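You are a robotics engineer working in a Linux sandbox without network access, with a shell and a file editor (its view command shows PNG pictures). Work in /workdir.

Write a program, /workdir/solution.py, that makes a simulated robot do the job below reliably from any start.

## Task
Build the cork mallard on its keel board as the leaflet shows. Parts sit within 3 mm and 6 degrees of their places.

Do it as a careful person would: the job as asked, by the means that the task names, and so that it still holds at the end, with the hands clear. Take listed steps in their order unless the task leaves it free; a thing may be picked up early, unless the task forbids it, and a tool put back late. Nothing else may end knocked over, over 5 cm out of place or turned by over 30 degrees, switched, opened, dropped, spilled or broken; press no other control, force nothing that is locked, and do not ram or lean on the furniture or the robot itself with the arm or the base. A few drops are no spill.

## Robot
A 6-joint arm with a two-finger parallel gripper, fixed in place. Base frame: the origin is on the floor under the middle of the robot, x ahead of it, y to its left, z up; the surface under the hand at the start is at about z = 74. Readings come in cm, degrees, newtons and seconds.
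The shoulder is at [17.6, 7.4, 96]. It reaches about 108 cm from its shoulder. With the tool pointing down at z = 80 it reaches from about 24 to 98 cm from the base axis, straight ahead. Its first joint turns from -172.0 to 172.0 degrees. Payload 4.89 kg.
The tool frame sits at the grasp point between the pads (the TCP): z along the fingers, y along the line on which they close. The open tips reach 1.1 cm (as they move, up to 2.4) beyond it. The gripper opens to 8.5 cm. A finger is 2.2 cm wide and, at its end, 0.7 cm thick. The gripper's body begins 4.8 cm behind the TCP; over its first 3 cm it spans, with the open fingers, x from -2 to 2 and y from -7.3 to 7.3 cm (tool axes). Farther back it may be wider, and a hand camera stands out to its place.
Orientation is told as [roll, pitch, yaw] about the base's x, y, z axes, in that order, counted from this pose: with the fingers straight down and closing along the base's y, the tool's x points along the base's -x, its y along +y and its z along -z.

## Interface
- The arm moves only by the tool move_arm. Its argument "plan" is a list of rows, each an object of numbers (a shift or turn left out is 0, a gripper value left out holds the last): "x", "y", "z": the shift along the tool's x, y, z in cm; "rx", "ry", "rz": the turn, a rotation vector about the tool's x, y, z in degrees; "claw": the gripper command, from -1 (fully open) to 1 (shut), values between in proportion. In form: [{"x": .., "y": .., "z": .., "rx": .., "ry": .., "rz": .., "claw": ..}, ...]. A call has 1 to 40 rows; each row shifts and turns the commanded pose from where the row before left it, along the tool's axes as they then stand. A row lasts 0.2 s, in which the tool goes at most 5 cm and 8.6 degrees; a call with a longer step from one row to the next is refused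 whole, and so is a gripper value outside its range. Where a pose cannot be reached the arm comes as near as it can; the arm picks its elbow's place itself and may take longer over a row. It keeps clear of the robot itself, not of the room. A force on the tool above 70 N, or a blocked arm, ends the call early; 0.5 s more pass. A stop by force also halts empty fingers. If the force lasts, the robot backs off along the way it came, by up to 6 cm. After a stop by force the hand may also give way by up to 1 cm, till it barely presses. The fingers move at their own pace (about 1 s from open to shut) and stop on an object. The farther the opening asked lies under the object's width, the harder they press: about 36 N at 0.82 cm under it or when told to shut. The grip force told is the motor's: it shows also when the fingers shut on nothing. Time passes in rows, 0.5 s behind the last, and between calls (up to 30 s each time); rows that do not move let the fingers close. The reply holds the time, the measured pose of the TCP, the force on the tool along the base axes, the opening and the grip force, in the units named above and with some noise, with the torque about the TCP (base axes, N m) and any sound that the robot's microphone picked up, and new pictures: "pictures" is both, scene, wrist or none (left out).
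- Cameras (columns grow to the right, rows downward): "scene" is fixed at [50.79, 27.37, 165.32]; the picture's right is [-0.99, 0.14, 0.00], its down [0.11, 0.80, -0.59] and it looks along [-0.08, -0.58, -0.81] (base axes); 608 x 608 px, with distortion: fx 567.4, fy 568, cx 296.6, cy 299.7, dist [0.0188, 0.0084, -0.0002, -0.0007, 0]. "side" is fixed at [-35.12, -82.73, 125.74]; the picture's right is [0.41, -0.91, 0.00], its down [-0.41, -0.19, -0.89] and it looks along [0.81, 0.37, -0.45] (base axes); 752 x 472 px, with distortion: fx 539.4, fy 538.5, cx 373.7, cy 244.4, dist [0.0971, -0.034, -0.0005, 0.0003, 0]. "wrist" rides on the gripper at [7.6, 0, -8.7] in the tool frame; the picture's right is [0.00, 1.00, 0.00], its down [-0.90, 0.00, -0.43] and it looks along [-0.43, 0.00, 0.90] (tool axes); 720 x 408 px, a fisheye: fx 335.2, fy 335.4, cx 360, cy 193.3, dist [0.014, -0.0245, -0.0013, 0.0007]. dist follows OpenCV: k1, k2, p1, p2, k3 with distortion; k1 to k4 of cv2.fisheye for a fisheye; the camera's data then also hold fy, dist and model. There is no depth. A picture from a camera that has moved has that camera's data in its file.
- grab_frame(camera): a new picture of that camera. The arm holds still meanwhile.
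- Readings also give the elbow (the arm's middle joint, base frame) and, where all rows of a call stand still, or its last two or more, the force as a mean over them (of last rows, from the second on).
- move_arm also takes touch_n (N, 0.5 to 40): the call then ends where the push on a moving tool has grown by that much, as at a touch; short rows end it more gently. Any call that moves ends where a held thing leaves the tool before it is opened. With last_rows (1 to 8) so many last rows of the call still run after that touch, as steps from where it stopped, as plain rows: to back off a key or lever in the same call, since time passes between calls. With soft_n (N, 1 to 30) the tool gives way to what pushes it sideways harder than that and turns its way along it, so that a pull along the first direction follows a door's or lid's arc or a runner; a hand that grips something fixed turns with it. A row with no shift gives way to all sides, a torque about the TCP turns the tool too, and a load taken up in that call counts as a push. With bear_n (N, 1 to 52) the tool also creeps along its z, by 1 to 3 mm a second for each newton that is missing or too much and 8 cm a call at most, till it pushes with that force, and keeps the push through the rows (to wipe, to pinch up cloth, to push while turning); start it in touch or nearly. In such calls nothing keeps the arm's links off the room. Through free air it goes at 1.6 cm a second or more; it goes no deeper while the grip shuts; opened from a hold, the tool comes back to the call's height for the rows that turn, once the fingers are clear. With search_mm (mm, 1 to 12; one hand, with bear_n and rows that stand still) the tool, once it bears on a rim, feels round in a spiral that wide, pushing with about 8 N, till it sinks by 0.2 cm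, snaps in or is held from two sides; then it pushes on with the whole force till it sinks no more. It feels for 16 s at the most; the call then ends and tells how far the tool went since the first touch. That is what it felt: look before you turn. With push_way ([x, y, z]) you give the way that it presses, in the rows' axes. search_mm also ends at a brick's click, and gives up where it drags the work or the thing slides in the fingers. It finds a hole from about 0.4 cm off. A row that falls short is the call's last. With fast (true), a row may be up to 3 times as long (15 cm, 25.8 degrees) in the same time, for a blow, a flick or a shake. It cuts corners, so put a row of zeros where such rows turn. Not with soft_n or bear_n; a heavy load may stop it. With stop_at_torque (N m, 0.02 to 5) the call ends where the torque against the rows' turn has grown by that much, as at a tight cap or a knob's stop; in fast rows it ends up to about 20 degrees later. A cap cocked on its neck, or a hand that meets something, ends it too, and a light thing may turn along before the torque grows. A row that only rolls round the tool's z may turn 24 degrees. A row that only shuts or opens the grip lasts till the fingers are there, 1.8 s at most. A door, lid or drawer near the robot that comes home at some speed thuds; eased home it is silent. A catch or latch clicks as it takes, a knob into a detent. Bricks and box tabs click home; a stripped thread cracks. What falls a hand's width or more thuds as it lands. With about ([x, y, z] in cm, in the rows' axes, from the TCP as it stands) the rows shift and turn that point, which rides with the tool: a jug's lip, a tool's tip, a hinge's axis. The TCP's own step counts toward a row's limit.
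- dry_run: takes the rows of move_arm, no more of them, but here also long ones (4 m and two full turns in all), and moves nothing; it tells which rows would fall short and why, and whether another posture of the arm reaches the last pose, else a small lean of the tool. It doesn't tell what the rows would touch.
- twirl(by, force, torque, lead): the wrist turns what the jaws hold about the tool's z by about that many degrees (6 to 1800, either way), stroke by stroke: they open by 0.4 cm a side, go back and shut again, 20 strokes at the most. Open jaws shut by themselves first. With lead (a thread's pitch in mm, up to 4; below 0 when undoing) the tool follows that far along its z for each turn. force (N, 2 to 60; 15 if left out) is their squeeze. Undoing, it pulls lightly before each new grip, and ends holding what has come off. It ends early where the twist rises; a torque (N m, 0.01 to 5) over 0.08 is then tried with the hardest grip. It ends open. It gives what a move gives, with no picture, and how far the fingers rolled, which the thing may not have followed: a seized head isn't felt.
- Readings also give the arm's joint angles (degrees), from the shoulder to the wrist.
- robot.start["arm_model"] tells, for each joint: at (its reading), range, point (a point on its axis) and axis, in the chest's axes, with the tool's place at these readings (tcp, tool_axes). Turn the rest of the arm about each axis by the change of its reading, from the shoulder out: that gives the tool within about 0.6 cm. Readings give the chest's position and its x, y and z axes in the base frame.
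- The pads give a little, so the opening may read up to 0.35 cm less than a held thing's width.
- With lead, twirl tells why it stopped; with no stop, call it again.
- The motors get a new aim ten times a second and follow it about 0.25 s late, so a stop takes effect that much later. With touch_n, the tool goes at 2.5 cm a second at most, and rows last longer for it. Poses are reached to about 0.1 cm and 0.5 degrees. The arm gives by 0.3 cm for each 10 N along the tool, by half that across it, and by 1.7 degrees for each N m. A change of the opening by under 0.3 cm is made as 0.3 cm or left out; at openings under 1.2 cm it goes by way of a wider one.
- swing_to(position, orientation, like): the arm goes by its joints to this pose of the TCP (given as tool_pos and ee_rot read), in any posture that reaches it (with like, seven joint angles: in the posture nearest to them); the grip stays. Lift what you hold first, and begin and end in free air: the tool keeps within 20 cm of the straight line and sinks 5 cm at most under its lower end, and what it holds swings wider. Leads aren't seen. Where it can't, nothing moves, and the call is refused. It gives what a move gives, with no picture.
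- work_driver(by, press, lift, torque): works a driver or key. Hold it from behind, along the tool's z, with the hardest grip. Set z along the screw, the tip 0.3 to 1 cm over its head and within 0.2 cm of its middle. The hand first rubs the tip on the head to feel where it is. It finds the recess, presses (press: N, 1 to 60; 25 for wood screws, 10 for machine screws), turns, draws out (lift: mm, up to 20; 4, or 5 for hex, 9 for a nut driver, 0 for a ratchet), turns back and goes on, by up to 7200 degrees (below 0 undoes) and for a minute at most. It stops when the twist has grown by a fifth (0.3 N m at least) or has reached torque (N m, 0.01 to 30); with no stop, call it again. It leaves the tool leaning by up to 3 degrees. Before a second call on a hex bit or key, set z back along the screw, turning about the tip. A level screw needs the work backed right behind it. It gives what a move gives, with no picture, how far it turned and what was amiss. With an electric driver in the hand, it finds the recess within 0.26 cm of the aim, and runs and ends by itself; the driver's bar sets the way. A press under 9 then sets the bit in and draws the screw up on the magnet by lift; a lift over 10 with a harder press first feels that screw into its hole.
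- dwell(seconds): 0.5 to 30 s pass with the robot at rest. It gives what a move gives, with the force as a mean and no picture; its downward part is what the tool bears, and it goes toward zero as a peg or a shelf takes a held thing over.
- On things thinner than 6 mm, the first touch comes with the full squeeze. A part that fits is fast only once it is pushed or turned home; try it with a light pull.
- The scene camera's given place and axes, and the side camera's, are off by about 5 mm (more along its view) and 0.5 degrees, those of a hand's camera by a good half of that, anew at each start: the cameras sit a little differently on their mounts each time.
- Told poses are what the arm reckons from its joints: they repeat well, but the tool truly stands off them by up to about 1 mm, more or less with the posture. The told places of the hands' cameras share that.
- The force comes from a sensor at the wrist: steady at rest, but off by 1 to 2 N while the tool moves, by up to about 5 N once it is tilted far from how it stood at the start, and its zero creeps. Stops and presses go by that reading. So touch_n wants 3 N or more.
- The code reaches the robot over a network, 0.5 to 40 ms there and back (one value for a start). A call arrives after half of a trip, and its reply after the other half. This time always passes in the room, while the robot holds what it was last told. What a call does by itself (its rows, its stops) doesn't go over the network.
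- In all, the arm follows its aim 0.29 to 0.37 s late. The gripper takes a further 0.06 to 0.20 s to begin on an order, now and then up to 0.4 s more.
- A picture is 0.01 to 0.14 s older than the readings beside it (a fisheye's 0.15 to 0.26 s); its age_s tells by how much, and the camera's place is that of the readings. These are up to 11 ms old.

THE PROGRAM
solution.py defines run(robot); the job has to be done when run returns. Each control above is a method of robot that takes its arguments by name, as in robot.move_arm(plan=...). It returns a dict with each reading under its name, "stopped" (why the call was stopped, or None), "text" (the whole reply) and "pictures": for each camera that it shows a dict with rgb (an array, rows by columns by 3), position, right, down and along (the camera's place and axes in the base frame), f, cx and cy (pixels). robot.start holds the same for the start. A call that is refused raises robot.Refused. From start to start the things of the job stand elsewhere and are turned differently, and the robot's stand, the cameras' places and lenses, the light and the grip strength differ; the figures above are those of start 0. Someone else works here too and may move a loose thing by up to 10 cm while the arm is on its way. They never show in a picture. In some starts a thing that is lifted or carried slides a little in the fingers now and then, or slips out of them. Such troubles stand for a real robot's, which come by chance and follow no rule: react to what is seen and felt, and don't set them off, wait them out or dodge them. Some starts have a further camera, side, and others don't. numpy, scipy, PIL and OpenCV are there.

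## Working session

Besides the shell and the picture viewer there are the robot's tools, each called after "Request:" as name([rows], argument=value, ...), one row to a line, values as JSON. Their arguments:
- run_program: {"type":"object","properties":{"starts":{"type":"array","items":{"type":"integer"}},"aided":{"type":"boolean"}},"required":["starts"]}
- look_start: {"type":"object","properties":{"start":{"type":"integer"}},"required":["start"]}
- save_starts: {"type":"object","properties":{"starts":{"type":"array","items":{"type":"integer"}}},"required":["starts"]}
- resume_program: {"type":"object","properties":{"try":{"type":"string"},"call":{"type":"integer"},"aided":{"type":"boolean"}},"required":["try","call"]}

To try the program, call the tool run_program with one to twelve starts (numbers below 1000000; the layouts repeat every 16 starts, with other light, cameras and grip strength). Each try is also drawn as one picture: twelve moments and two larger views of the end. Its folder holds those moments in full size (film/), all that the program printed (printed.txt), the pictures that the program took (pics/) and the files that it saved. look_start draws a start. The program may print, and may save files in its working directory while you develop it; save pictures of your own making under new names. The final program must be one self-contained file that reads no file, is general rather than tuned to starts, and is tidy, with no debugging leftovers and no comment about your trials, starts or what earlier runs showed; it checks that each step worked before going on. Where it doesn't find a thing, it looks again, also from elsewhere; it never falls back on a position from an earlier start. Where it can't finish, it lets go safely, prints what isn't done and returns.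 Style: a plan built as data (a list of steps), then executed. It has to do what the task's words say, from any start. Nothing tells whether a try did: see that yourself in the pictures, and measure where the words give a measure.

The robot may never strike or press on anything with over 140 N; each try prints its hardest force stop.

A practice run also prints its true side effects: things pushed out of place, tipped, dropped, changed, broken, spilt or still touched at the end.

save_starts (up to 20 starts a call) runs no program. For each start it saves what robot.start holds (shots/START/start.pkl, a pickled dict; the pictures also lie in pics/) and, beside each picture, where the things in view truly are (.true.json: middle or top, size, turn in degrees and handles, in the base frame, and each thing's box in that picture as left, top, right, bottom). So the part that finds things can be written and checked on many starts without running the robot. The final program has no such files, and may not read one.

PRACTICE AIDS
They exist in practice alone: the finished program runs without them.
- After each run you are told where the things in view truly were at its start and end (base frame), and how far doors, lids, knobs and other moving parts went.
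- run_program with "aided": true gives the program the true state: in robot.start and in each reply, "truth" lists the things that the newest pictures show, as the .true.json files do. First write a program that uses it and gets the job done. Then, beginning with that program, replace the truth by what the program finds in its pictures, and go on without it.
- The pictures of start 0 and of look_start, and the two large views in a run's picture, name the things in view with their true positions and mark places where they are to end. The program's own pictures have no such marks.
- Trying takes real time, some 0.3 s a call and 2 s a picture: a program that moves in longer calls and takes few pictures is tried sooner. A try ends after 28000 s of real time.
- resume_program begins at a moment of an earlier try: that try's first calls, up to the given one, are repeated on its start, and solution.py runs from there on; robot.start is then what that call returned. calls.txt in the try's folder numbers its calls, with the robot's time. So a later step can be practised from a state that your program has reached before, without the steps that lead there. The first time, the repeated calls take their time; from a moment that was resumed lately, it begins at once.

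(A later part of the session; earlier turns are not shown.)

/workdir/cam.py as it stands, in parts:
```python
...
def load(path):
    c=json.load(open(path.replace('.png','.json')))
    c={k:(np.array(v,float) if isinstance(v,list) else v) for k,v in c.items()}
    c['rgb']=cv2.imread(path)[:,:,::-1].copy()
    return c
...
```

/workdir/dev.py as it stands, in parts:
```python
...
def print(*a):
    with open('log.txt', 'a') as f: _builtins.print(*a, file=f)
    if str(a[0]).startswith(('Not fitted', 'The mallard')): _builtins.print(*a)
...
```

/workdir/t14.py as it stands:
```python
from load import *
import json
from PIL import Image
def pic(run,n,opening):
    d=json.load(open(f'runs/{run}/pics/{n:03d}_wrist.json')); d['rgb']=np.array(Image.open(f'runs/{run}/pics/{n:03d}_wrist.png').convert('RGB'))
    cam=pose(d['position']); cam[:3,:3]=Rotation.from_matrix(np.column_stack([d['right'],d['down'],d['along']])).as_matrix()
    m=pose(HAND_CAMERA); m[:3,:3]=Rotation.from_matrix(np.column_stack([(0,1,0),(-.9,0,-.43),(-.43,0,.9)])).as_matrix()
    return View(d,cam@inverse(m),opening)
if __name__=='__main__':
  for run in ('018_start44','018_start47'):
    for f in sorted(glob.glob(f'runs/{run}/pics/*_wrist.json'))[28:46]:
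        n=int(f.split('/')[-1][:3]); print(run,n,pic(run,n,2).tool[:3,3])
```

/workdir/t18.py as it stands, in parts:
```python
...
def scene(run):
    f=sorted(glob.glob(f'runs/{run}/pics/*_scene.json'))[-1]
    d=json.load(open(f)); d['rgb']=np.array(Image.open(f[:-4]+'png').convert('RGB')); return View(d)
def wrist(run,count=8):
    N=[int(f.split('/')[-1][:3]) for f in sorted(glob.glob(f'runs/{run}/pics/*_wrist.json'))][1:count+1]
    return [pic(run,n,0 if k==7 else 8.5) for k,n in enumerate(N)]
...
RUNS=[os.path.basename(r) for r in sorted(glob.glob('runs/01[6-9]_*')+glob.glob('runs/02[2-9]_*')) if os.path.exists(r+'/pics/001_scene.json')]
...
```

```bash
cd /workdir && sed -n 225,400p src/a_vision.py
```

```text
                share = 1 - (total[which] - marks) / length[which]
                index, run = index[which], run[which]
                place = first[index] + share[:, None] * run
                upper, lower = piece.normals[index, 0], piece.normals[index, 1]
                across = unit(np.cross(run, sight[index]))
                out = upper + lower if chosen is outline else lower - upper
                across *= np.sign(np.sum(across * out, 1))[:, None]
                seen = np.ones(len(place), bool)
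                for solid in self.solids:
                    if solid is not piece and not (isinstance(piece, Rim) and solid is self.solids[0]):
                        seen &= ~solid.covers(eye, place + 0.06 * across)
                found.append(np.column_stack([place, unit(run), across, np.tile(tone, (len(place), 1))])[seen])
        return np.concatenate(found)


def at_height(outline, z):
    return np.column_stack([outline, np.full(len(outline), z)])


def stack(*layers):
    return np.concatenate([at_height(outline, z) for outline, z in layers])


def circle(radius, x=0.0, count=32):
    angle = np.arange(count) * 2 * np.pi / count
    return np.column_stack([x + radius * np.cos(angle), radius * np.sin(angle)])


def oblong(half_x, half_y, x=0.0, corner=0.0):
    if not corner:
        return np.array([(half_x, -half_y), (half_x, half_y), (-half_x, half_y), (-half_x, -half_y)]) + (x, 0)
    half = np.array([(half_x - corner, -half_y), (half_x, corner - half_y),
                     (half_x, half_y - corner), (half_x - corner, half_y)])
    return np.concatenate([half, -half]) + (x, 0)


def egg(x, half_length, half_width, count=64):
    angle = (np.arange(count) + 0.5) * 2 * np.pi / count
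    along, across = (np.sign(wave) * np.abs(wave) ** (1 / 1.2) for wave in (np.cos(angle), np.sin(angle)))
    return np.column_stack([x + half_length * along, half_width * across * (1 + 0.12 * along)])


def ball(middle, radius, count=5):
    lift = (np.arange(count) + 0.5) * np.pi / count
    return np.asarray(middle) + radius * stack(*[(circle(np.sin(a), count=2 * count), np.cos(a)) for a in lift])


def lattice(xs, ys, zs):
    return np.array(list(itertools.product(xs, ys, zs)), float)


def block(low, high):
    return lattice(*zip(low, high))


# ---------------------------------------------------------------- the hand

FULL_OPENING = 8.5
HAND_CAMERA = (7.6, 0.0, -8.7)
DOWN = pose(turn=(0, 180, 0))


def hand_at(x, y, z, heading):
    """The tool pointing down; its camera looks along the heading."""
    return flat(x, y, z, heading) @ DOWN


def tip_reach(opening):
    """How far the fingertips stand beyond the TCP; they swing on 5.7 cm links."""
    return 5.7 * np.sqrt(1 - (opening / 11.4 - 0.104) ** 2) - 3.27


def backed_off(tool, distance):
    return tool @ pose((0, 0, -distance))


def hand_blocks(opening):
    """The fingers and the palm as boxes (low and high corners) in the tool frame."""
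    tip, half = tip_reach(opening), opening / 2
    blocks = [((-2.0, -7.3, -8.0), (2.0, 7.3, -4.8))]
    for side in (-1, 1):
        for depth, inner, outer, top, bottom in ((1.1, half, half + 0.8, tip - 3.9, tip),
                                                 (0.8, half, half + 1.5, tip - 3.9, tip - 1.9),
                                                 (1.9, half + 0.2, half + 3.2, -4.8, tip - 3.7)):
            near, far = sorted((side * inner, side * outer))
            blocks.append(((-depth, near, top), (depth, far, bottom)))
    return np.array(blocks)


# The gripper's body, its camera and its plug, with some room to spare.
HAND_REAR = np.array([((-4.8, -4.8, -22.0), (4.8, 4.8, -8.0)), ((0.0, -3.0, -13.0), (10.8, 3.0, -7.4)),
                      ((-6.8, -3.0, -14.0), (0.0, 3.0, -7.5))])


# ---------------------------------------------------------------- pictures

# Colours as logarithms: brightness, red over blue, green over both; counted from those of the blue table top.
TABLE_COLOUR = (4.67, -0.31, 0.05)
PALETTE = {"table": [(0, 0, 0), (-0.6, 0, 0)], "grey": [(0.05, 0.32, -0.05)], "white": [(0.75, 0.42, -0.02)],
           "pale": [(0.62, 0.74, 0.02)], "tan": [(0.22, 1.0, 0.065)], "brown": [(-0.42, 0.88, 0.005)],
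           "wood": [(-0.4, 1.45, 0.2), (-1.1, 1.9, 0.38), (-0.85, 1.55, 0)], "black": [(-1.6, 0.3, 0)],
           "blue": [(-0.27, -0.52, -0.23)], "green": [(-0.72, -0.2, 0.7), (-1.4, -0.45, 0.9)],
           "yellow": [(0.2, 1.5, 0.36), (0.1, 1.9, 0.53), (-0.2, 2.45, 0.8)]}
# How far a colour, in other light, passes for another.
PASSES_FOR = {"tan": {"pale": 0.6, "wood": 0.5, "brown": 0.2}, "pale": {"white": 0.7, "tan": 0.5},
              "brown": {"wood": 0.6, "black": 0.4}, "white": {"pale": 0.4, "grey": 0.3}, "yellow": {"wood": 0.2}}
UNSEEN = len(PALETTE)


def likeness(colour):
    """For each label of a picture, how well it goes with the colour."""
    return np.array([1.0 if label == colour else PASSES_FOR.get(colour, {}).get(label, 0.0)
                     for label in [*PALETTE, None]])


class View:
    """One picture with its lens and the told place of its camera."""

    def __init__(self, picture, tool=None, opening=None):
        self.rgb = cv2.GaussianBlur(np.asarray(picture["rgb"], np.float32), (0, 0), 0.6)
        self.focal = np.array([picture["f"], picture.get("fy", picture["f"])], float)
        self.centre = np.array([picture["cx"], picture["cy"]], float)
        self.dist = np.append(np.asarray(picture.get("dist", ()), float), np.zeros(5))[:5]
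        self.fisheye = picture.get("model") == "fisheye"
        self.told = pose(picture["position"])
        axes = np.column_stack([picture["right"], picture["down"], picture["along"]])
        self.told[:3, :3] = Rotation.from_matrix(axes).as_matrix()
        self.tool = tool
        blocks = [] if tool is None else hand_blocks(opening)
        self.hand = [Solid(block(low - 0.12, high + 0.12)) for low, high in blocks]

    def camera(self, mount):
        """The camera's pose; 'mount' corrects how the hand camera sits on the gripper."""
        return self.told if self.tool is None else self.told @ pose(mount[:3], mount[3:])

    def pixels(self, points):
        """Where points, given in the camera's frame, show."""
        k = self.dist
        if self.fisheye:
            radius = np.maximum(np.hypot(points[..., :1], points[..., 1:2]), 1e-9)
            angle = np.minimum(np.arctan2(radius, points[..., 2:]), 1.4)
            bent = angle * np.polyval([k[3], k[2], k[1], k[0], 1], angle ** 2)
            return points[..., :2] * (bent / radius) * self.focal + self.centre
        depth = np.maximum(points[..., 2], 1e-3)
        x, y = (np.clip(points[..., axis] / depth, -1.2, 1.2) for axis in (0, 1))
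        square = x * x + y * y
        gain = np.polyval([k[4], k[1], k[0], 1], square)
        return np.stack([x * gain + 2 * k[2] * x * y + k[3] * (square + 2 * x * x),
                         y * gain + 2 * k[3] * x * y + k[2] * (square + 2 * y * y)], -1) * self.focal + self.centre

    def index(self, points):
        """The rows and columns at which points, given in the camera's frame, show."""
        pixels = self.pixels(points) + 0.5
        return tuple(np.clip(pixels[..., 1 - axis].astype(int), 0, self.rgb.shape[axis] - 1) for axis in (0, 1))

    def region(self, points):
        """The pixels within the outline of these points, given in the camera's frame."""
        picture = np.zeros(self.rgb.shape[:2], np.uint8)
        return cv2.fillConvexPoly(picture, cv2.convexHull(self.pixels(points).round().astype(np.int32)), 1) > 0

    def inside(self, pixels):
        height, width = self.rgb.shape[:2]
        within = ((pixels > 2) & (pixels < (width - 3, height - 3))).all(-1)
        if self.fisheye:
            within &= np.linalg.norm(pixels - self.centre, axis=-1) < width / 2 - 10
        return within

    @cached_property
    def labels(self):
        """For each pixel the nearest colour of the palette."""
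        logs = np.log(self.rgb + 8) @ np.array([(1 / 3, 1, -0.5), (1 / 3, 0, 1), (1 / 3, -1, -0.5)], np.float32)
        samples, table = logs[::4, ::4].reshape(-1, 3), np.array(TABLE_COLOUR)
        for share in (1.0, 0.6, 0.4):
            near = (np.abs(samples - table) < share * np.array([0.9, 0.3, 0.15])).all(1)
            if near.mean() > 0.01:
                table = np.median(samples[near], 0)
```

```bash
cd /workdir && sed -n 400,420p src/a_vision.py && cat src/f_bench.py
```

```text
                table = np.median(samples[near], 0)
        scale = np.array([0.35, 0.12, 0.1])
        numbers = np.array([number for number, shades in enumerate(PALETTE.values()) for _ in shades])
        shades = np.concatenate(list(PALETTE.values())) / scale
        labels = numbers[((logs - table) / scale @ shades.T - np.sum(shades ** 2, 1) / 2).argmax(-1)]
        rows, columns = np.indices(labels.shape)
        return np.where(self.inside(np.stack([columns, rows], -1)), labels, UNSEEN).astype(np.uint8)

    def colours(self, pixels):
        grid = pixels.astype(np.float32)
        return cv2.remap(self.rgb, grid[..., 0], grid[..., 1], cv2.INTER_LINEAR, borderMode=cv2.BORDER_REPLICATE)

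    def find_edges(self, pixels, outward, tones, reach):
        """Along each outward direction, the distance (pixels) to the likeliest edge, and its contrast."""
        steps = np.arange(-np.ceil(2 * reach) - 3, np.ceil(2 * reach) + 4) / 2
        sideways = outward[:, ::-1] * (1, -1)
        line = pixels[:, None] + steps[None, :, None] * outward[:, None]
        profile = sum(self.colours(line + shift * sideways[:, None]) for shift in (-1.0, 0.0, 1.0)) / 3
        fall = profile[:, :-4] + profile[:, 1:-3] - profile[:, 3:-1] - profile[:, 4:]
        contrast = np.where(tones.any(1)[:, None], np.sum(fall * tones[:, None], 2),
                            0.6 * np.linalg.norm(fall, axis=2)) / 2


# ---------------------------------------------------------------- what is on the table, and the room it leaves

TABLE_Z = 74.0
TRAVEL_HEIGHT = 7.5  # clears the tallest loose part
FAR = 3.0  # gaps wider than this count as this


class Load(NamedTuple):
    """A part in the fingers."""
    part: Thing
    hold: np.ndarray  # its pose in the tool frame
    width: float
    depth: float  # how far the fingertips reach past the line on which it may swing
    bias: np.ndarray = np.eye(4)  # how far off a picture puts it
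    score: float = 0.75  # how well a picture fitted it when it was gripped


class Bench:
    """What is known to be on the table."""

    def __init__(self, plan):
        self.plan = plan
        self.top = TABLE_Z
        self.cells = None
        self.leaflet, self.built, self.loose = [], [], []

    @property
    def standing(self):
        return self.leaflet + self.built

    @property
    def steps_left(self):
        return self.plan[sum(thing.kind not in (CRADLE, KEEL) for thing in self.built):]

    @property
    def wanted(self):
        return [step.kind for step in self.steps_left]

    def step_for(self, kind):
        return self.steps_left[self.wanted.index(kind)]

    def seats(self, step):
        """The poses in which the step's part is in its place."""
        bases = [thing.place for thing in self.built if thing.kind is step.onto] or self.seats(self.step_for(step.onto))
        return bases[0] @ pose(step.seat) @ spins(step.kind.turns)

    def when_due(self, kind):
        """This bench with the duck as high as it will be when a part of that kind is due."""
        later = copy.copy(self)
        earlier_steps = self.steps_left[:self.wanted.index(kind)]
        later.built = self.built + [Thing(step.kind, self.seats(step)[0]) for step in earlier_steps]
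        return later

    def next_part(self, kind):
        """The loose part of that kind to see to next: one that is lost comes first. None if one isn't listed."""
        listed = [thing for thing in self.loose if thing.kind is kind]
        if len(listed) < self.wanted.count(kind):
            return None
        return max(listed, key=lambda thing: (thing.lost, thing.quality))

    def stands_flat(self, thing):
        return thing.tilt < 4 and abs(thing.heights.min() - self.top) < 0.4

    def set_flat(self, thing):
        """The thing's place, were it standing exactly upright on the table."""
        return flat(*thing.place[:2, 3], self.top - thing.kind.shape.low[2], yaw_of(thing.place))

    def ground_below(self, point):
        """Where something that falls from the point comes down."""
        points = skins_of(self.built)
        below = np.linalg.norm(points[:, :2] - point[:2], axis=1) < 2
        return np.array([*point[:2], points[below, 2].max(initial=self.top)])

    def hidden(self, points, eye):
        """The share of the points that the duck or the leaflet hides from the eye."""
        return np.any([thing.kind.shape.covers(apply(inverse(thing.place), eye), apply(inverse(thing.place), points))
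                       for thing in self.standing], 0).mean()

    def take_in(self, finds):
        """Note the best finds of loose parts; a part that wasn't seen stays listed where it was."""
        taken = []
        for thing in best_first(finds) + best_first(self.loose):
            needed = sum(other.kind is thing.kind for other in taken) < self.wanted.count(thing.kind)
            if needed and (thing.lost or not any(overlap(thing, other) for other in taken)):
                taken.append(thing)
        self.loose = taken

    def add_to_duck(self, part):
        self.loose = [thing for thing in self.loose if thing is not part]
        self.built.append(part)

    def lose_last(self):
        """Note that the last part fitted has come off the duck."""
        part = self.built.pop()
        part.quality = 0.0
        self.loose.append(part)


def skins_of(things):
    return np.concatenate([np.zeros((0, 3))] + [apply(thing.place, thing.kind.shape.skin) for thing in things])


def mismatch(kind, first, last):
    """How far any corner of a part moves from one place to the other."""
    return np.linalg.norm(apply(first, kind.shape.corners) - apply(last, kind.shape.corners), axis=1).max()


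def overlap(first, second):
    """Whether two finds take up the same room."""
    def share_within(one, other):
        points = apply(inverse(other.place) @ one.place, one.kind.shape.skin[::10])
        inside = np.any([solid.holds(points, 0.3) for solid in other.kind.shape.solids], 0)
        return np.mean(inside & ~other.kind.shape.hollow.holds(points) if other.kind.shape.hollow else inside)

    near = norm(first.middle - second.middle) < 20
    return near and max(share_within(first, second), share_within(second, first)) > 0.35


def hand_boxes(opening):
    return np.concatenate([hand_blocks(opening), HAND_REAR])


def gap_to_boxes(boxes, points):
    points = points[((points > boxes[:, 0].min(0) - FAR) & (points < boxes[:, 1].max(0) + FAR)).all(1)]
    outside = np.maximum(np.maximum(boxes[:, :1] - points, points - boxes[:, 1:]), 0)
    return np.sqrt(np.sum(outside ** 2, -1).min(initial=FAR ** 2))


@cache
def hand_corners(opening):
    return np.concatenate([block(*box) for box in hand_boxes(opening)])


def lowest_of_hand(tools, opening):
    """The height of the hand's lowest corner, for one tool pose or many."""
    return apply_each(tools, hand_corners(opening))[..., 2].min(-1)


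class Room:
    """Measures how much room the arm and its load have, among all things but the given ones."""

    def __init__(self, arm, bench, but):
        self.arm, self.top = arm, bench.top
        self.points = skins_of([thing for thing in bench.standing + bench.loose if thing not in but])
        self.tree = KDTree(self.points)

    def gap(self, tool, opening, load=None):
        """The least distance to other things; for the wrist and forearm, to the table too."""
        middles, radii = self.arm.balls(tool)
        nearest = np.minimum(self.tree.query(middles, distance_upper_bound=12)[0], middles[:, 2] - self.top)
        gaps = [(nearest - radii).min(), gap_to_boxes(hand_boxes(opening), apply(inverse(tool), self.points))]
        if load:
            box = np.array([(load.part.kind.shape.low, load.part.kind.shape.high)])
            gaps.append(gap_to_boxes(box, apply(inverse(tool @ load.hold), self.points)))
        return min(gaps)

    def height(self, tool, opening, load=None):
        """How far the hand and its load are above the table."""
        lowest = lowest_of_hand(tool, opening)
        if load:
            lowest = min(lowest, apply(tool @ load.hold, load.part.kind.shape.corners)[:, 2].min())
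        return lowest - self.top

    def way_out(self, end, opening):
        """Where the hand can rise freely: at that pose, or else farther back along its fingers."""
        def least_gap(distance):
            tools = [backed_off(end, back) for back in range(1, distance + 1)]
            tools += [shifted(backed_off(end, distance), rise * EZ) for rise in range(1, 14)]
            return min(0.8, *[self.gap(tool, opening) for tool in tools]) - distance / 50

        distances = [distance for distance in (3, 6, 9) if self.arm.reaches(backed_off(end, distance))]
        return backed_off(end, max([0, *distances], key=least_gap)) if least_gap(0) < 0.75 else end

    def route(self, start, target, opening, load, stride):
        """Stops on a clear way to the target: out, up, across over the loose parts, down and in."""
        arm = self.arm

        def along(stops):
            return [tool for first, last in itertools.pairwise(stops) for tool in arm.between(first, last, stride)]

        def least_gap(poses, enough):
            return min([enough] + [self.gap(tool, opening, load) if arm.spare(tool) > 0.3 else -1 for tool in poses])

        def raised(tool, height):
            return arm.within_reach(shifted(tool, EZ * max(height - self.height(tool, opening, load), 0)))

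        if norm(start[:3, 3] - target[:3, 3]) < 12 and least_gap(along([start, target])[:-1], 1.2) >= 1.2:
            return [target]
        exit_, entry = self.way_out(start, opening), self.way_out(target, opening)
        best, best_merit = None, -np.inf
        for lift, draw in sorted(itertools.product(range(0, 30, 2), (0, 10, 20)), key=sum):
            first, last = raised(exit_, TRAVEL_HEIGHT + lift), raised(entry, TRAVEL_HEIGHT + lift)
            stops = [first, arm.inward(first, draw), arm.inward(last, draw), last] if draw else [first, last]
            crossing, ends = along(stops)[:-1], along([exit_, first])[:-1] + along([last, entry])[:-1]
            merit = least_gap(crossing, 1.6) + 3 * least_gap(ends, 0.3)
            merit += min([0] + [self.height(tool, opening, load) - 4 for tool in crossing])
            if merit > best_merit + 0.05:
                best, best_merit = stops, merit
            if merit > 2.45:
                break
        return [exit_] * (exit_ is not start) + best + [entry] * (entry is not target) + [target]
```

```bash
cd /workdir && cat src/j_build.py
```

```text
# ---------------------------------------------------------------- building

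class Builder(Worker):
    """Carries out the steps of a plan."""

    TRIES = 20
    # How freely a part shifts and turns in the fingers, in the tool's axes: lying flat on the pads, and not so.
    SLIDING = (0.05, 0.03, 0.12, 0.5, 1.5, 0.5)
    TUMBLING = (0.3, 0.3, 0.3, 4, 4, 4)
    # Where to seek a load whose fit has fallen under a share of what it was: the share, the freedom, and the poses.
    SLIPS = [(0.8, SLIDING, [pose(0.4 * slide, swing * EY) for slide in (0 * EX, EZ, EX, -EX)
                             for swing in (0, -5, 5, -11, 11)]),
             (0.8, (*SLIDING[:5], 6), spins(range(-45, 45, 15))),
             (0.55, TUMBLING, [pose(slide * EZ, tilt * EX) for slide in (0.4, 0.9) for tilt in (-14, -7, 7, 14)])]
    # Small shifts to try in turn where a hole doesn't take its pin; a part that is on one pin turns about it.
    NUDGES = [(0, 0), (0, 0), (-0.13, 0), (0, 0.13), (0, -0.13), (0.13, 0), (-0.18, 0.18), (0.18, -0.18),
              (-0.18, -0.18), (0.18, 0.18)]

    def __init__(self, robot, plan):
        super().__init__(robot, plan)
        self.failed = []
        self.duck_in_doubt = False

    def persist(self, name, tries, action, *arguments):
        """Repeat an action till it runs through without trouble; False if it never does."""
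        for _ in range(tries):
            try:
                action(*arguments)
                return True
            except (Trouble, self.robot.Refused) as trouble:
                print(f"{name}: {trouble}")
        return False

    def carry_out(self):
        """Do the steps in their order, as far as they can be done, and leave the hand empty and clear."""
        bench, tries = self.bench, Counter()
        if self.persist("finding the kit", 3, self.get_bearings):
            for step in bench.steps_left:
                self.persist(step.kind.name, 5, self.plan_ahead, step)
            while bench.steps_left and tries[len(bench.steps_left)] < self.TRIES:
                tries[len(bench.steps_left)] += 1
                self.persist(bench.steps_left[0].kind.name, 1, self.try_next_step)
        if not self.persist("letting go", 3, self.empty_hand) and self.load:
            self.persist("letting go", 1, self.lower_and_let_go)
        self.persist("clearing away", 2, self.stand_clear)

    def chooser(self, step, *movable):
        return Chooser(self.arm, self.bench, step, movable, self.failed)

    def chooser_when_due(self, step, *movable):
        return Chooser(self.arm, self.bench.when_due(step.kind), step, movable, self.failed)

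    def plan_ahead(self, step):
        """Move a small part away now, if the duck beside it will be too high to take it by the time that it is due."""
        def hemmed_in(part):
            return not self.chooser_when_due(step, *self.bench.loose).fitting_grasp(part)

        self.empty_hand()
        guess = self.bench.next_part(step.kind)
        if guess and not step.kind.large and (guess.lost or hemmed_in(guess)) and hemmed_in(part := self.locate(step)):
            self.lay_ready(step, part)

    def try_next_step(self):
        """Put right what the last try has left, and try the next step."""
        self.empty_hand()
        if self.duck_in_doubt:
            self.check_duck()
            self.duck_in_doubt = False
        self.fit(self.bench.steps_left[0])

    def fit(self, step):
        """One try at a step, from finding the part to seeing it in its place."""
        part = self.locate(step)
        if not self.sits(part, step):
            grasp = self.chooser(step, part).fitting_grasp(part)
            if not grasp:
                self.lay_ready(step, part)
                raise Trouble("it had to be laid ready first")
            self.pick(grasp)
            self.insert(step)
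            self.let_go()
            self.arm.set_opening(FULL_OPENING)
            seen = self.finder([self.arm.view()]).at_seat(part.kind, self.nearest_seat(part, step))
            if not self.sits(seen, step):
                part.quality = 0.0
                raise Trouble("it isn't seen in its place")
            part.place = seen.place
        seat = self.nearest_seat(part, step)
        part.place = seat @ flat(0, 0, 0, yaw_of(inverse(seat) @ part.place))
        self.bench.add_to_duck(part)
        print(f"{part.kind.name}: in its place")

    def nearest_seat(self, part, step):
        return min(self.bench.seats(step), key=lambda seat: norm(turn_of(inverse(seat) @ part.place)))

    def sits(self, part, step):
        """Whether the part is seen at its seat; it can't truly lie deeper than that, though it may seem to."""
        off = inverse(self.nearest_seat(part, step)) @ part.place
        miss = apply(off, part.kind.shape.middle) - part.kind.shape.middle
        miss -= np.clip(miss @ step.way, 0, 0.2) * step.way
        return part.quality > 0.35 and norm(miss) < 0.28 and norm(turn_of(off) * (1, 1, part.kind is not WEIGHT)) < 5

    # ---- finding the part

    def locate(self, step):
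        """A part for the step, measured from close by; it may have been moved since it was last seen."""
        bench, kind = self.bench, step.kind
        for _ in range(3):
            guess = bench.next_part(kind)
            if guess is None or guess.lost:
                guess = self.search_for(step, guess)
            if self.sits(guess, step):
                return guess
            guess.quality = 0.0
            chooser = self.chooser(step, guess)
            grasp = bench.stands_flat(guess) and (chooser.fitting_grasp(guess) or chooser.fetching_grasp(guess))
            if grasp:
                finder = self.finder([self.look_from(backed_off(grasp.tool, LOOK_BACK))])
                finds = finder.search(kind, bench.top, cells_near(guess.middle, 12), most=2)
                finds.append(finder.refine(kind, bench.set_flat(guess), (1, 1, 0, 0, 0, 8)))
            else:
                views = self.look_round(guess.middle, 7 + 0.6 * kind.shape.radius)
                cells = cells_near(guess.middle, 3 + kind.shape.radius)
                finds = Hunt(kind, views, self.mount, bench).search(cells, guess)
            finds = best_first(finds, 0.45)
            bench.take_in(finds)
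            for part in finds:
                if part in bench.loose and norm(part.middle - guess.middle) < 2.5:
                    return part
        raise Trouble("it wasn't found where it seemed to be")

    def search_for(self, step, lost):
        """Seek a part that may lie any way: round where it was lost, then over the whole table."""
        bench, kind = self.bench, step.kind
        for spots in [None] * bool(lost) + self.SURVEYS:
            if spots:
                views, cells = self.survey(bench.built[0].middle, spots), distances_from(bench.cells) < 5
            else:
                views, cells = self.look_round(bench.ground_below(lost.middle) + EZ, 18), cells_near(lost.middle, 25)
            self.take_stock(views, but=kind)
            seated = best_first([self.finder(views).at_seat(kind, bench.seats(step)[0])], 0.5)
            bench.take_in(seated + best_first(Hunt(kind, views, self.mount, bench).search(cells), 0.3))
            part = bench.next_part(kind)
            if part and not part.lost:
                return next((thing for thing in bench.loose if thing.kind is kind and self.sits(thing, step)), part)
        raise Trouble("it wasn't found")

    # ---- taking and leaving

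    def lay_ready(self, step, part):
        """Bring a part that can't be fitted from where it lies into the open, and more upright."""
        for movable in ([part], self.bench.loose):
            chooser = self.chooser(step, *movable)
            if grasp := chooser.fetching_grasp(part):
                self.pick(grasp)
                self.empty_hand()
                return
            if push := chooser.tipping_push(part):
                self.tip_over(part, push)
                return
        raise Trouble("there is no room to take it")

    def tip_over(self, part, push):
        self.arm.set_opening(0)
        self.failed.append(push.first)
        self.travel(backed_off(push.first, APPROACH))
        part.quality = 0.0
        self.move(push.first, push.last, stride=0.2, touch_n=10)
        self.withdraw(leeway(part.kind))

    def pick(self, grasp):
        arm, part = self.arm, grasp.load.part
        arm.set_opening(grasp.load.width + GRIP_PLAY)
        self.failed.append(grasp.tool)
        self.travel(backed_off(grasp.tool, APPROACH))
        arrived = self.move(grasp.tool, stride=0.5, touch_n=6)
        if arrived:
            arm.set_opening(0)
        if not arrived or abs(arm.opening - grasp.load.width) > min(0.7, grasp.load.width / 2):
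            part.quality = 0.0
            arm.set_opening(grasp.load.width + GRIP_PLAY)
            self.withdraw()
            raise Trouble("the fingers didn't close on it" if arrived else "the fingers met something")
        self.failed.pop()
        self.load = grasp.load._replace(hold=inverse(arm.tool) @ part.place, width=arm.opening)
        self.gauge_load()

    def load_view(self):
        view = self.arm.view()
        self.watch_load()
        return view

    def fit_load(self, view, spread, slip=np.eye(4)):
        """Fit the load to the view, beginning at that slip from where it is thought to be."""
        load = self.load
        pivot = view.tool @ pose((0, 0, tip_reach(load.width) - load.depth))
        start = Thing(load.part.kind, pivot @ slip @ inverse(pivot) @ view.tool @ load.hold)
        screens = higher_than(start, self.bench.built)
        return fit_shape(start.kind.shape, start.place, [view], self.mount, spread, pivot, screens)

    def gauge_load(self):
        """Measure the load as it was gripped. If it stands on the table its tilt is known, and that shows by how
        much later pictures of it will be off."""
        part, view = self.load.part, self.load_view()
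        if self.bench.stands_flat(part):
            pivot = pose(view.tool[:3, 3])
            fit = fit_shape(part.kind.shape, part.place, [view], self.mount, (0.2, 0.2, 0, 0, 0, 3), pivot)
            if fit.score > 0.5:
                self.load = self.load._replace(hold=inverse(view.tool) @ fit.place)
                free = self.fit_load(view, self.SLIDING)
                self.load = self.load._replace(bias=inverse(fit.place) @ free.place, score=free.score)
                return
        self.measure_load(view, self.TUMBLING)

    def measure_load(self, view=None, spread=SLIDING):
        """See whether and how the load has slid, swung or rolled in the fingers."""
        view = view or self.load_view()
        fit = self.fit_load(view, spread)
        for share, freedom, slips in self.SLIPS:
            if fit.score < share * self.load.score:
                other = max((self.fit_load(view, np.maximum(spread, freedom), slip) for slip in slips),
                            key=lambda one: one.score)
                fit = other if other.score > fit.score + 0.08 else fit
        if fit.score < 0.35:
            raise Trouble("it can't be made out in the fingers")
        self.load = self.load._replace(hold=inverse(view.tool) @ fit.place @ inverse(self.load.bias))

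    def let_go(self, distance=LOOK_BACK):
        load, self.load = self.load, None
        load.part.place = self.arm.tool @ load.hold
        self.arm.set_opening(self.arm.opening + RELEASE_PLAY)
        self.withdraw(distance)

    def empty_hand(self):
        """Put the load, if any, down on the table, as ready for its step as its hold allows."""
        if not self.load:
            return
        part = self.load.part
        landing = self.chooser_when_due(self.bench.step_for(part.kind), part).landing(self.load)
        if not landing:
            self.lower_and_let_go()
            return
        self.failed.append(landing.tool)
        self.travel(shifted(landing.tool, APPROACH * EZ))
        self.failed.pop()
        self.move(shifted(landing.tool, EZ), stride=1.0, touch_n=6)
        self.move(landing.tool, stride=0.25, touch_n=4)
        self.let_go(leeway(part.kind))
        if not self.bench.stands_flat(part):
            part.place, part.quality = landing.place, 0.0

    def lower_and_let_go(self):
        """Leave the load on whatever is below it."""
        part, arm = self.load.part, self.arm
        height = max(self.room().height(arm.aim, arm.opening, self.load), 0)
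        self.move(shifted(arm.aim, -height * EZ), stride=0.3, touch_n=4)
        self.let_go()
        part.quality = 0.0

    def stand_clear(self):
        height = self.bench.top + self.SURVEY_HEIGHT - self.arm.aim[2, 3]
        self.travel(self.arm.within_reach(shifted(self.arm.aim, EZ * max(height, 0))))

    # ---- fitting

    def insert(self, step):
        """Ease the load onto its pins, one after the other, and on to its seat."""
        seat = self.nearest_seat(Thing(step.kind, self.held), step)
        first = step.holes[0]
        if not self.is_threaded(step, seat, first):
            seat = self.chooser(step, self.load.part).best_seat(self.load)
            if seat is None:
                raise Trouble("it can't be fitted as it is held")
            self.travel(seat @ pose(-(first.mouth + HOVER) * step.way) @ inverse(self.load.hold))
            self.measure_load()
        try:
            for hole in step.holes:
                if not self.is_threaded(step, seat, hole):
                    seat = self.thread(step, seat, hole)
            self.push_home(step, seat)
        except Trouble:
            if self.load:
                self.duck_in_doubt = True
                self.advance(step, seat, first.at, first.mouth + HOVER, stride=0.5)
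            raise

    @property
    def held(self):
        return self.arm.tool @ self.load.hold

    def offset(self, step, seat, point):
        """How far that point of the load is from where it belongs: along its way, and across it."""
        miss = point - apply(inverse(seat) @ self.held, point)
        return miss @ step.way, norm(np.cross(miss, step.way))

    def is_threaded(self, step, seat, hole):
        along, across = self.offset(step, seat, hole.at)
        return -0.6 < along < hole.mouth - 0.3 and across < 0.5

    def advance(self, step, seat, point, distance, **options):
        """Move along the way till that point is so far from its seat; False if it touched something."""
        way = seat[:3, :3] @ step.way
        return self.move(shifted(self.arm.aim, (self.offset(step, seat, point)[0] - distance) * way), **options)

    def line_up(self, step, seat, point):
        """Turn and shift the load across its way till it is in line with the seat; that point keeps its distance."""
        if not self.chooser(step, self.load.part).can_fit(self.load):
            raise Trouble("it has slid too far in the fingers")
        wanted = seat @ pose(-self.offset(step, seat, point)[0] * step.way)
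        for _ in range(3):
            if (max(self.offset(step, seat, hole.at)[1] for hole in step.holes) < 0.06
                    and norm(turn_of(inverse(seat) @ self.held)) < 0.8):
                break
            self.move(wanted @ inverse(self.held) @ self.arm.aim, stride=0.3, touch_n=6)

    def thread(self, step, seat, hole):
        """Get the hole just onto its pin; returns the seat as it was felt."""
        first = np.array(step.holes[0].at)
        for ahead, aside in self.NUDGES:
            if hole is step.holes[0]:
                tried = seat @ pose(ahead * np.cross(step.way, EY) + aside * EY)
            else:
                tried = seat @ turn_about(first, np.degrees(aside / max(norm(hole.at - first), 7)) * EZ)
            self.advance(step, tried, hole.at, hole.mouth + 0.5, stride=0.3, touch_n=6)
            self.line_up(step, tried, hole.at)
            self.advance(step, tried, hole.at, hole.mouth - 0.55, stride=0.15, touch_n=5)
            self.measure_load()
            if self.is_threaded(step, tried, hole):
                return tried
        raise Trouble("it doesn't go onto its pin")

    def push_home(self, step, seat):
        """Push the threaded load on till it is felt to rest; it may hang on its pins at first."""
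        point = np.mean([hole.at for hole in step.holes], 0)
        for _ in range(3):
            self.advance(step, seat, point, 0.35, stride=0.3, touch_n=6)
            if self.advance(step, seat, point, -0.5, stride=0.1, touch_n=4):
                raise Trouble("its seat isn't felt")
            self.measure_load()
            left = self.offset(step, seat, point)[0]
            if left < 0.22:
                return
            self.advance(step, seat, point, left + 0.2, stride=0.3)
            self.line_up(step, seat, point)
        if left > 0.4:
            raise Trouble("it doesn't go home")


def run(robot):
    builder = Builder(robot, PLAN)
    builder.carry_out()
    left = [step.kind.name for step in builder.bench.steps_left]
    print("Not fitted: " + ", ".join(left) if left else "The mallard is built.")
```

```bash
cd /workdir && time python t18.py; python - <<'E'
import json,glob
d=json.load(open(sorted(glob.glob('/workdir/shots/2/pics/*.true.json'))[0]))
print(type(d), [t['name'] for t in (d if isinstance(d,list) else d.get('things',d))])
E
```

```text
11 ?[ 78.75 -60.59] ?[ 79.79 -59.39] ?[ 79.79 -59.39] q0.38|12 none ?[52.44 -4.71] ?[52.44 -4.71] q0.38
13 none none ?[ 78.34 -69.9 ] q0.66               |14 ?[ 71.44 -80.46] ?[ 70.6  -80.06] ?[ 70.8  -80.22] q0.70
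15 ?[ 74.76 -66.77] ?[ 74.36 -66.66] ?[ 74.36 -66.66] q0.39|32 ?[ 74.79 -65.95] ?[ 77.17 -66.66] ?[ 77.13 -66.61] q0.65
33 ?[ 82.29 -68.08] ?[ 82.19 -67.84] ?[ 82.21 -67.84] q0.86|34 ?[ 77.19 -75.3 ] ?[ 75.19 -74.22] ?[ 75.2  -74.26] q0.68
35 ?[ 90.26 -61.06] ?[ 89.85 -59.65] ?[ 89.66 -59.77] q0.75|36 ?[ 65.22 -86.18] ?[ 64.42 -89.05] ?[ 64.5  -88.98] q0.56
37 ?[ 81.01 -69.84] ?[ 80.2  -70.25] ?[ 80.34 -70.32] q0.55|38 ?[ 91.83 -69.56] ?[ 90.86 -67.54] ?[ 90.85 -67.55] q0.61
39 ?[ 79.2  -72.23] ?[ 78.22 -70.49] ?[ 77.96 -70.32] q0.69|40 ?[ 79.02 -60.46] ?[ 76.17 -59.62] ?[ 76.63 -59.35] q0.57
41 ?[ 78.65 -69.97] ?[ 78.11 -68.65] ?[ 78.3  -68.63] q0.73|42 none none ?[ 81.76 -65.58] q0.54
43 ?[ 80.25 -57.98] ?[ 79.83 -58.74] ?[ 79.77 -58.71] q0.71|44 ?[ 83.13 -65.52] ?[ 83.57 -66.14] ?[ 83.47 -66.13] q0.77
45 ?[ 77.86 -70.76] ?[ 78.13 -69.65] ?[ 78.3  -69.86] q0.61|46 none none ?[ 70.14 -80.63] q0.45
47 ?[ 73.68 -66.71] ?[ 75.57 -67.05] ?[ 75.69 -67.15] q0.75|52 none ?[113.46 -20.16] ?[112.31 -19.05] q0.51
53 ?[ 81.28 -70.27] ?[ 80.49 -70.19] ?[ 80.5  -70.18] q0.85|54 ?[ 91.51 -65.79] ?[ 90.   -66.86] ?[ 90.02 -66.89] q0.79
55 ?[ 76.19 -69.13] ?[ 77.74 -70.53] ?[ 77.75 -70.66] q0.63|56 ?[ 75.97 -59.48] ?[ 76.46 -59.64] ?[ 76.85 -59.24] q0.53
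57 ?[ 79.9 -68.4] ?[ 78.09 -68.95] ?[ 78.21 -69.16] q0.73|58 ?[ 82.03 -65.51] ?[ 82.52 -66.01] ?[ 82.58 -66.06] q0.80
59 ?[ 79.4  -59.62] ?[ 79.41 -58.91] ?[ 79.53 -59.13] q0.60|60 ?[ 83.6  -66.08] ?[ 83.93 -66.02] ?[ 83.92 -66.01] q0.66
61 ?[ 79.11 -70.25] ?[ 78.82 -70.25] ?[ 78.82 -70.25] q0.43|62 ?[ 70.49 -80.52] ?[ 70.12 -79.96] ?[ 70.52 -80.5 ] q0.45
63 ?[ 74.18 -68.37] ?[ 75.28 -67.14] ?[ 75.22 -67.02] q0.61|64 ?[ 76.42 -65.39] ?[ 76.46 -66.6 ] ?[ 76.48 -66.72] q0.66
65 ?[ 82.18 -68.25] ?[ 81.97 -68.06] ?[ 81.94 -68.04] q0.55|66 none ?[109.29  -3.54] ?[109.29  -3.54] q0.42
67 ?[ 90.34 -57.58] ?[ 89.35 -59.4 ] ?[ 89.41 -59.17] q0.50|69 ?[ 80.05 -71.52] ?[ 80.12 -69.93] ?[ 80.77 -70.45] q0.42
73 ?[  70.19 -112.22] ?[  70.19 -112.22] ?[  70.19 -112.22] q0.09|75 ?[ 80.33 -59.31] ?[ 79.63 -59.17] ?[ 79.8  -59.25] q0.55
<class 'dict'> ['ballast weight', 'ballast weight', 'tan cork ring', 'dark cork ring', 'notched cork ring', 'tail board', 'cork back', 'neck collar', 'mallard head', 'bill', 'keel board']
real	0m24.679s
user	0m40.899s
sys	0m3.448s
```

```bash
cd /workdir && cat > t19.py <<'E'
from t18 import *
import sys
COL=np.array([(60,110,170),(128,128,128),(255,255,255),(240,220,170),(200,150,90),(90,60,30),(140,70,0),(0,0,0),(0,0,255),(0,200,0),(255,255,0),(255,0,255)],np.uint8)
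def sheet(runs):
    rows=[]
    for run in runs:
        V=[scene(run)]+wrist(run)[:3]
        a=[cv2.resize(v.rgb.astype(np.uint8),(int(v.rgb.shape[1]*200/v.rgb.shape[0]),200)) for v in V]
        b=[cv2.resize(COL[v.labels],(int(v.rgb.shape[1]*200/v.rgb.shape[0]),200),interpolation=cv2.INTER_NEAREST) for v in V]
        rows+= [np.hstack(a),np.hstack(b)]
    Image.fromarray(np.vstack(rows)).save('v/m.png')
if __name__=='__main__':
    sheet([r for r in RUNS if r.split('start')[1] in sys.argv[1:]])
E
python t19.py 52 66 73
```

```text
(no output)
```

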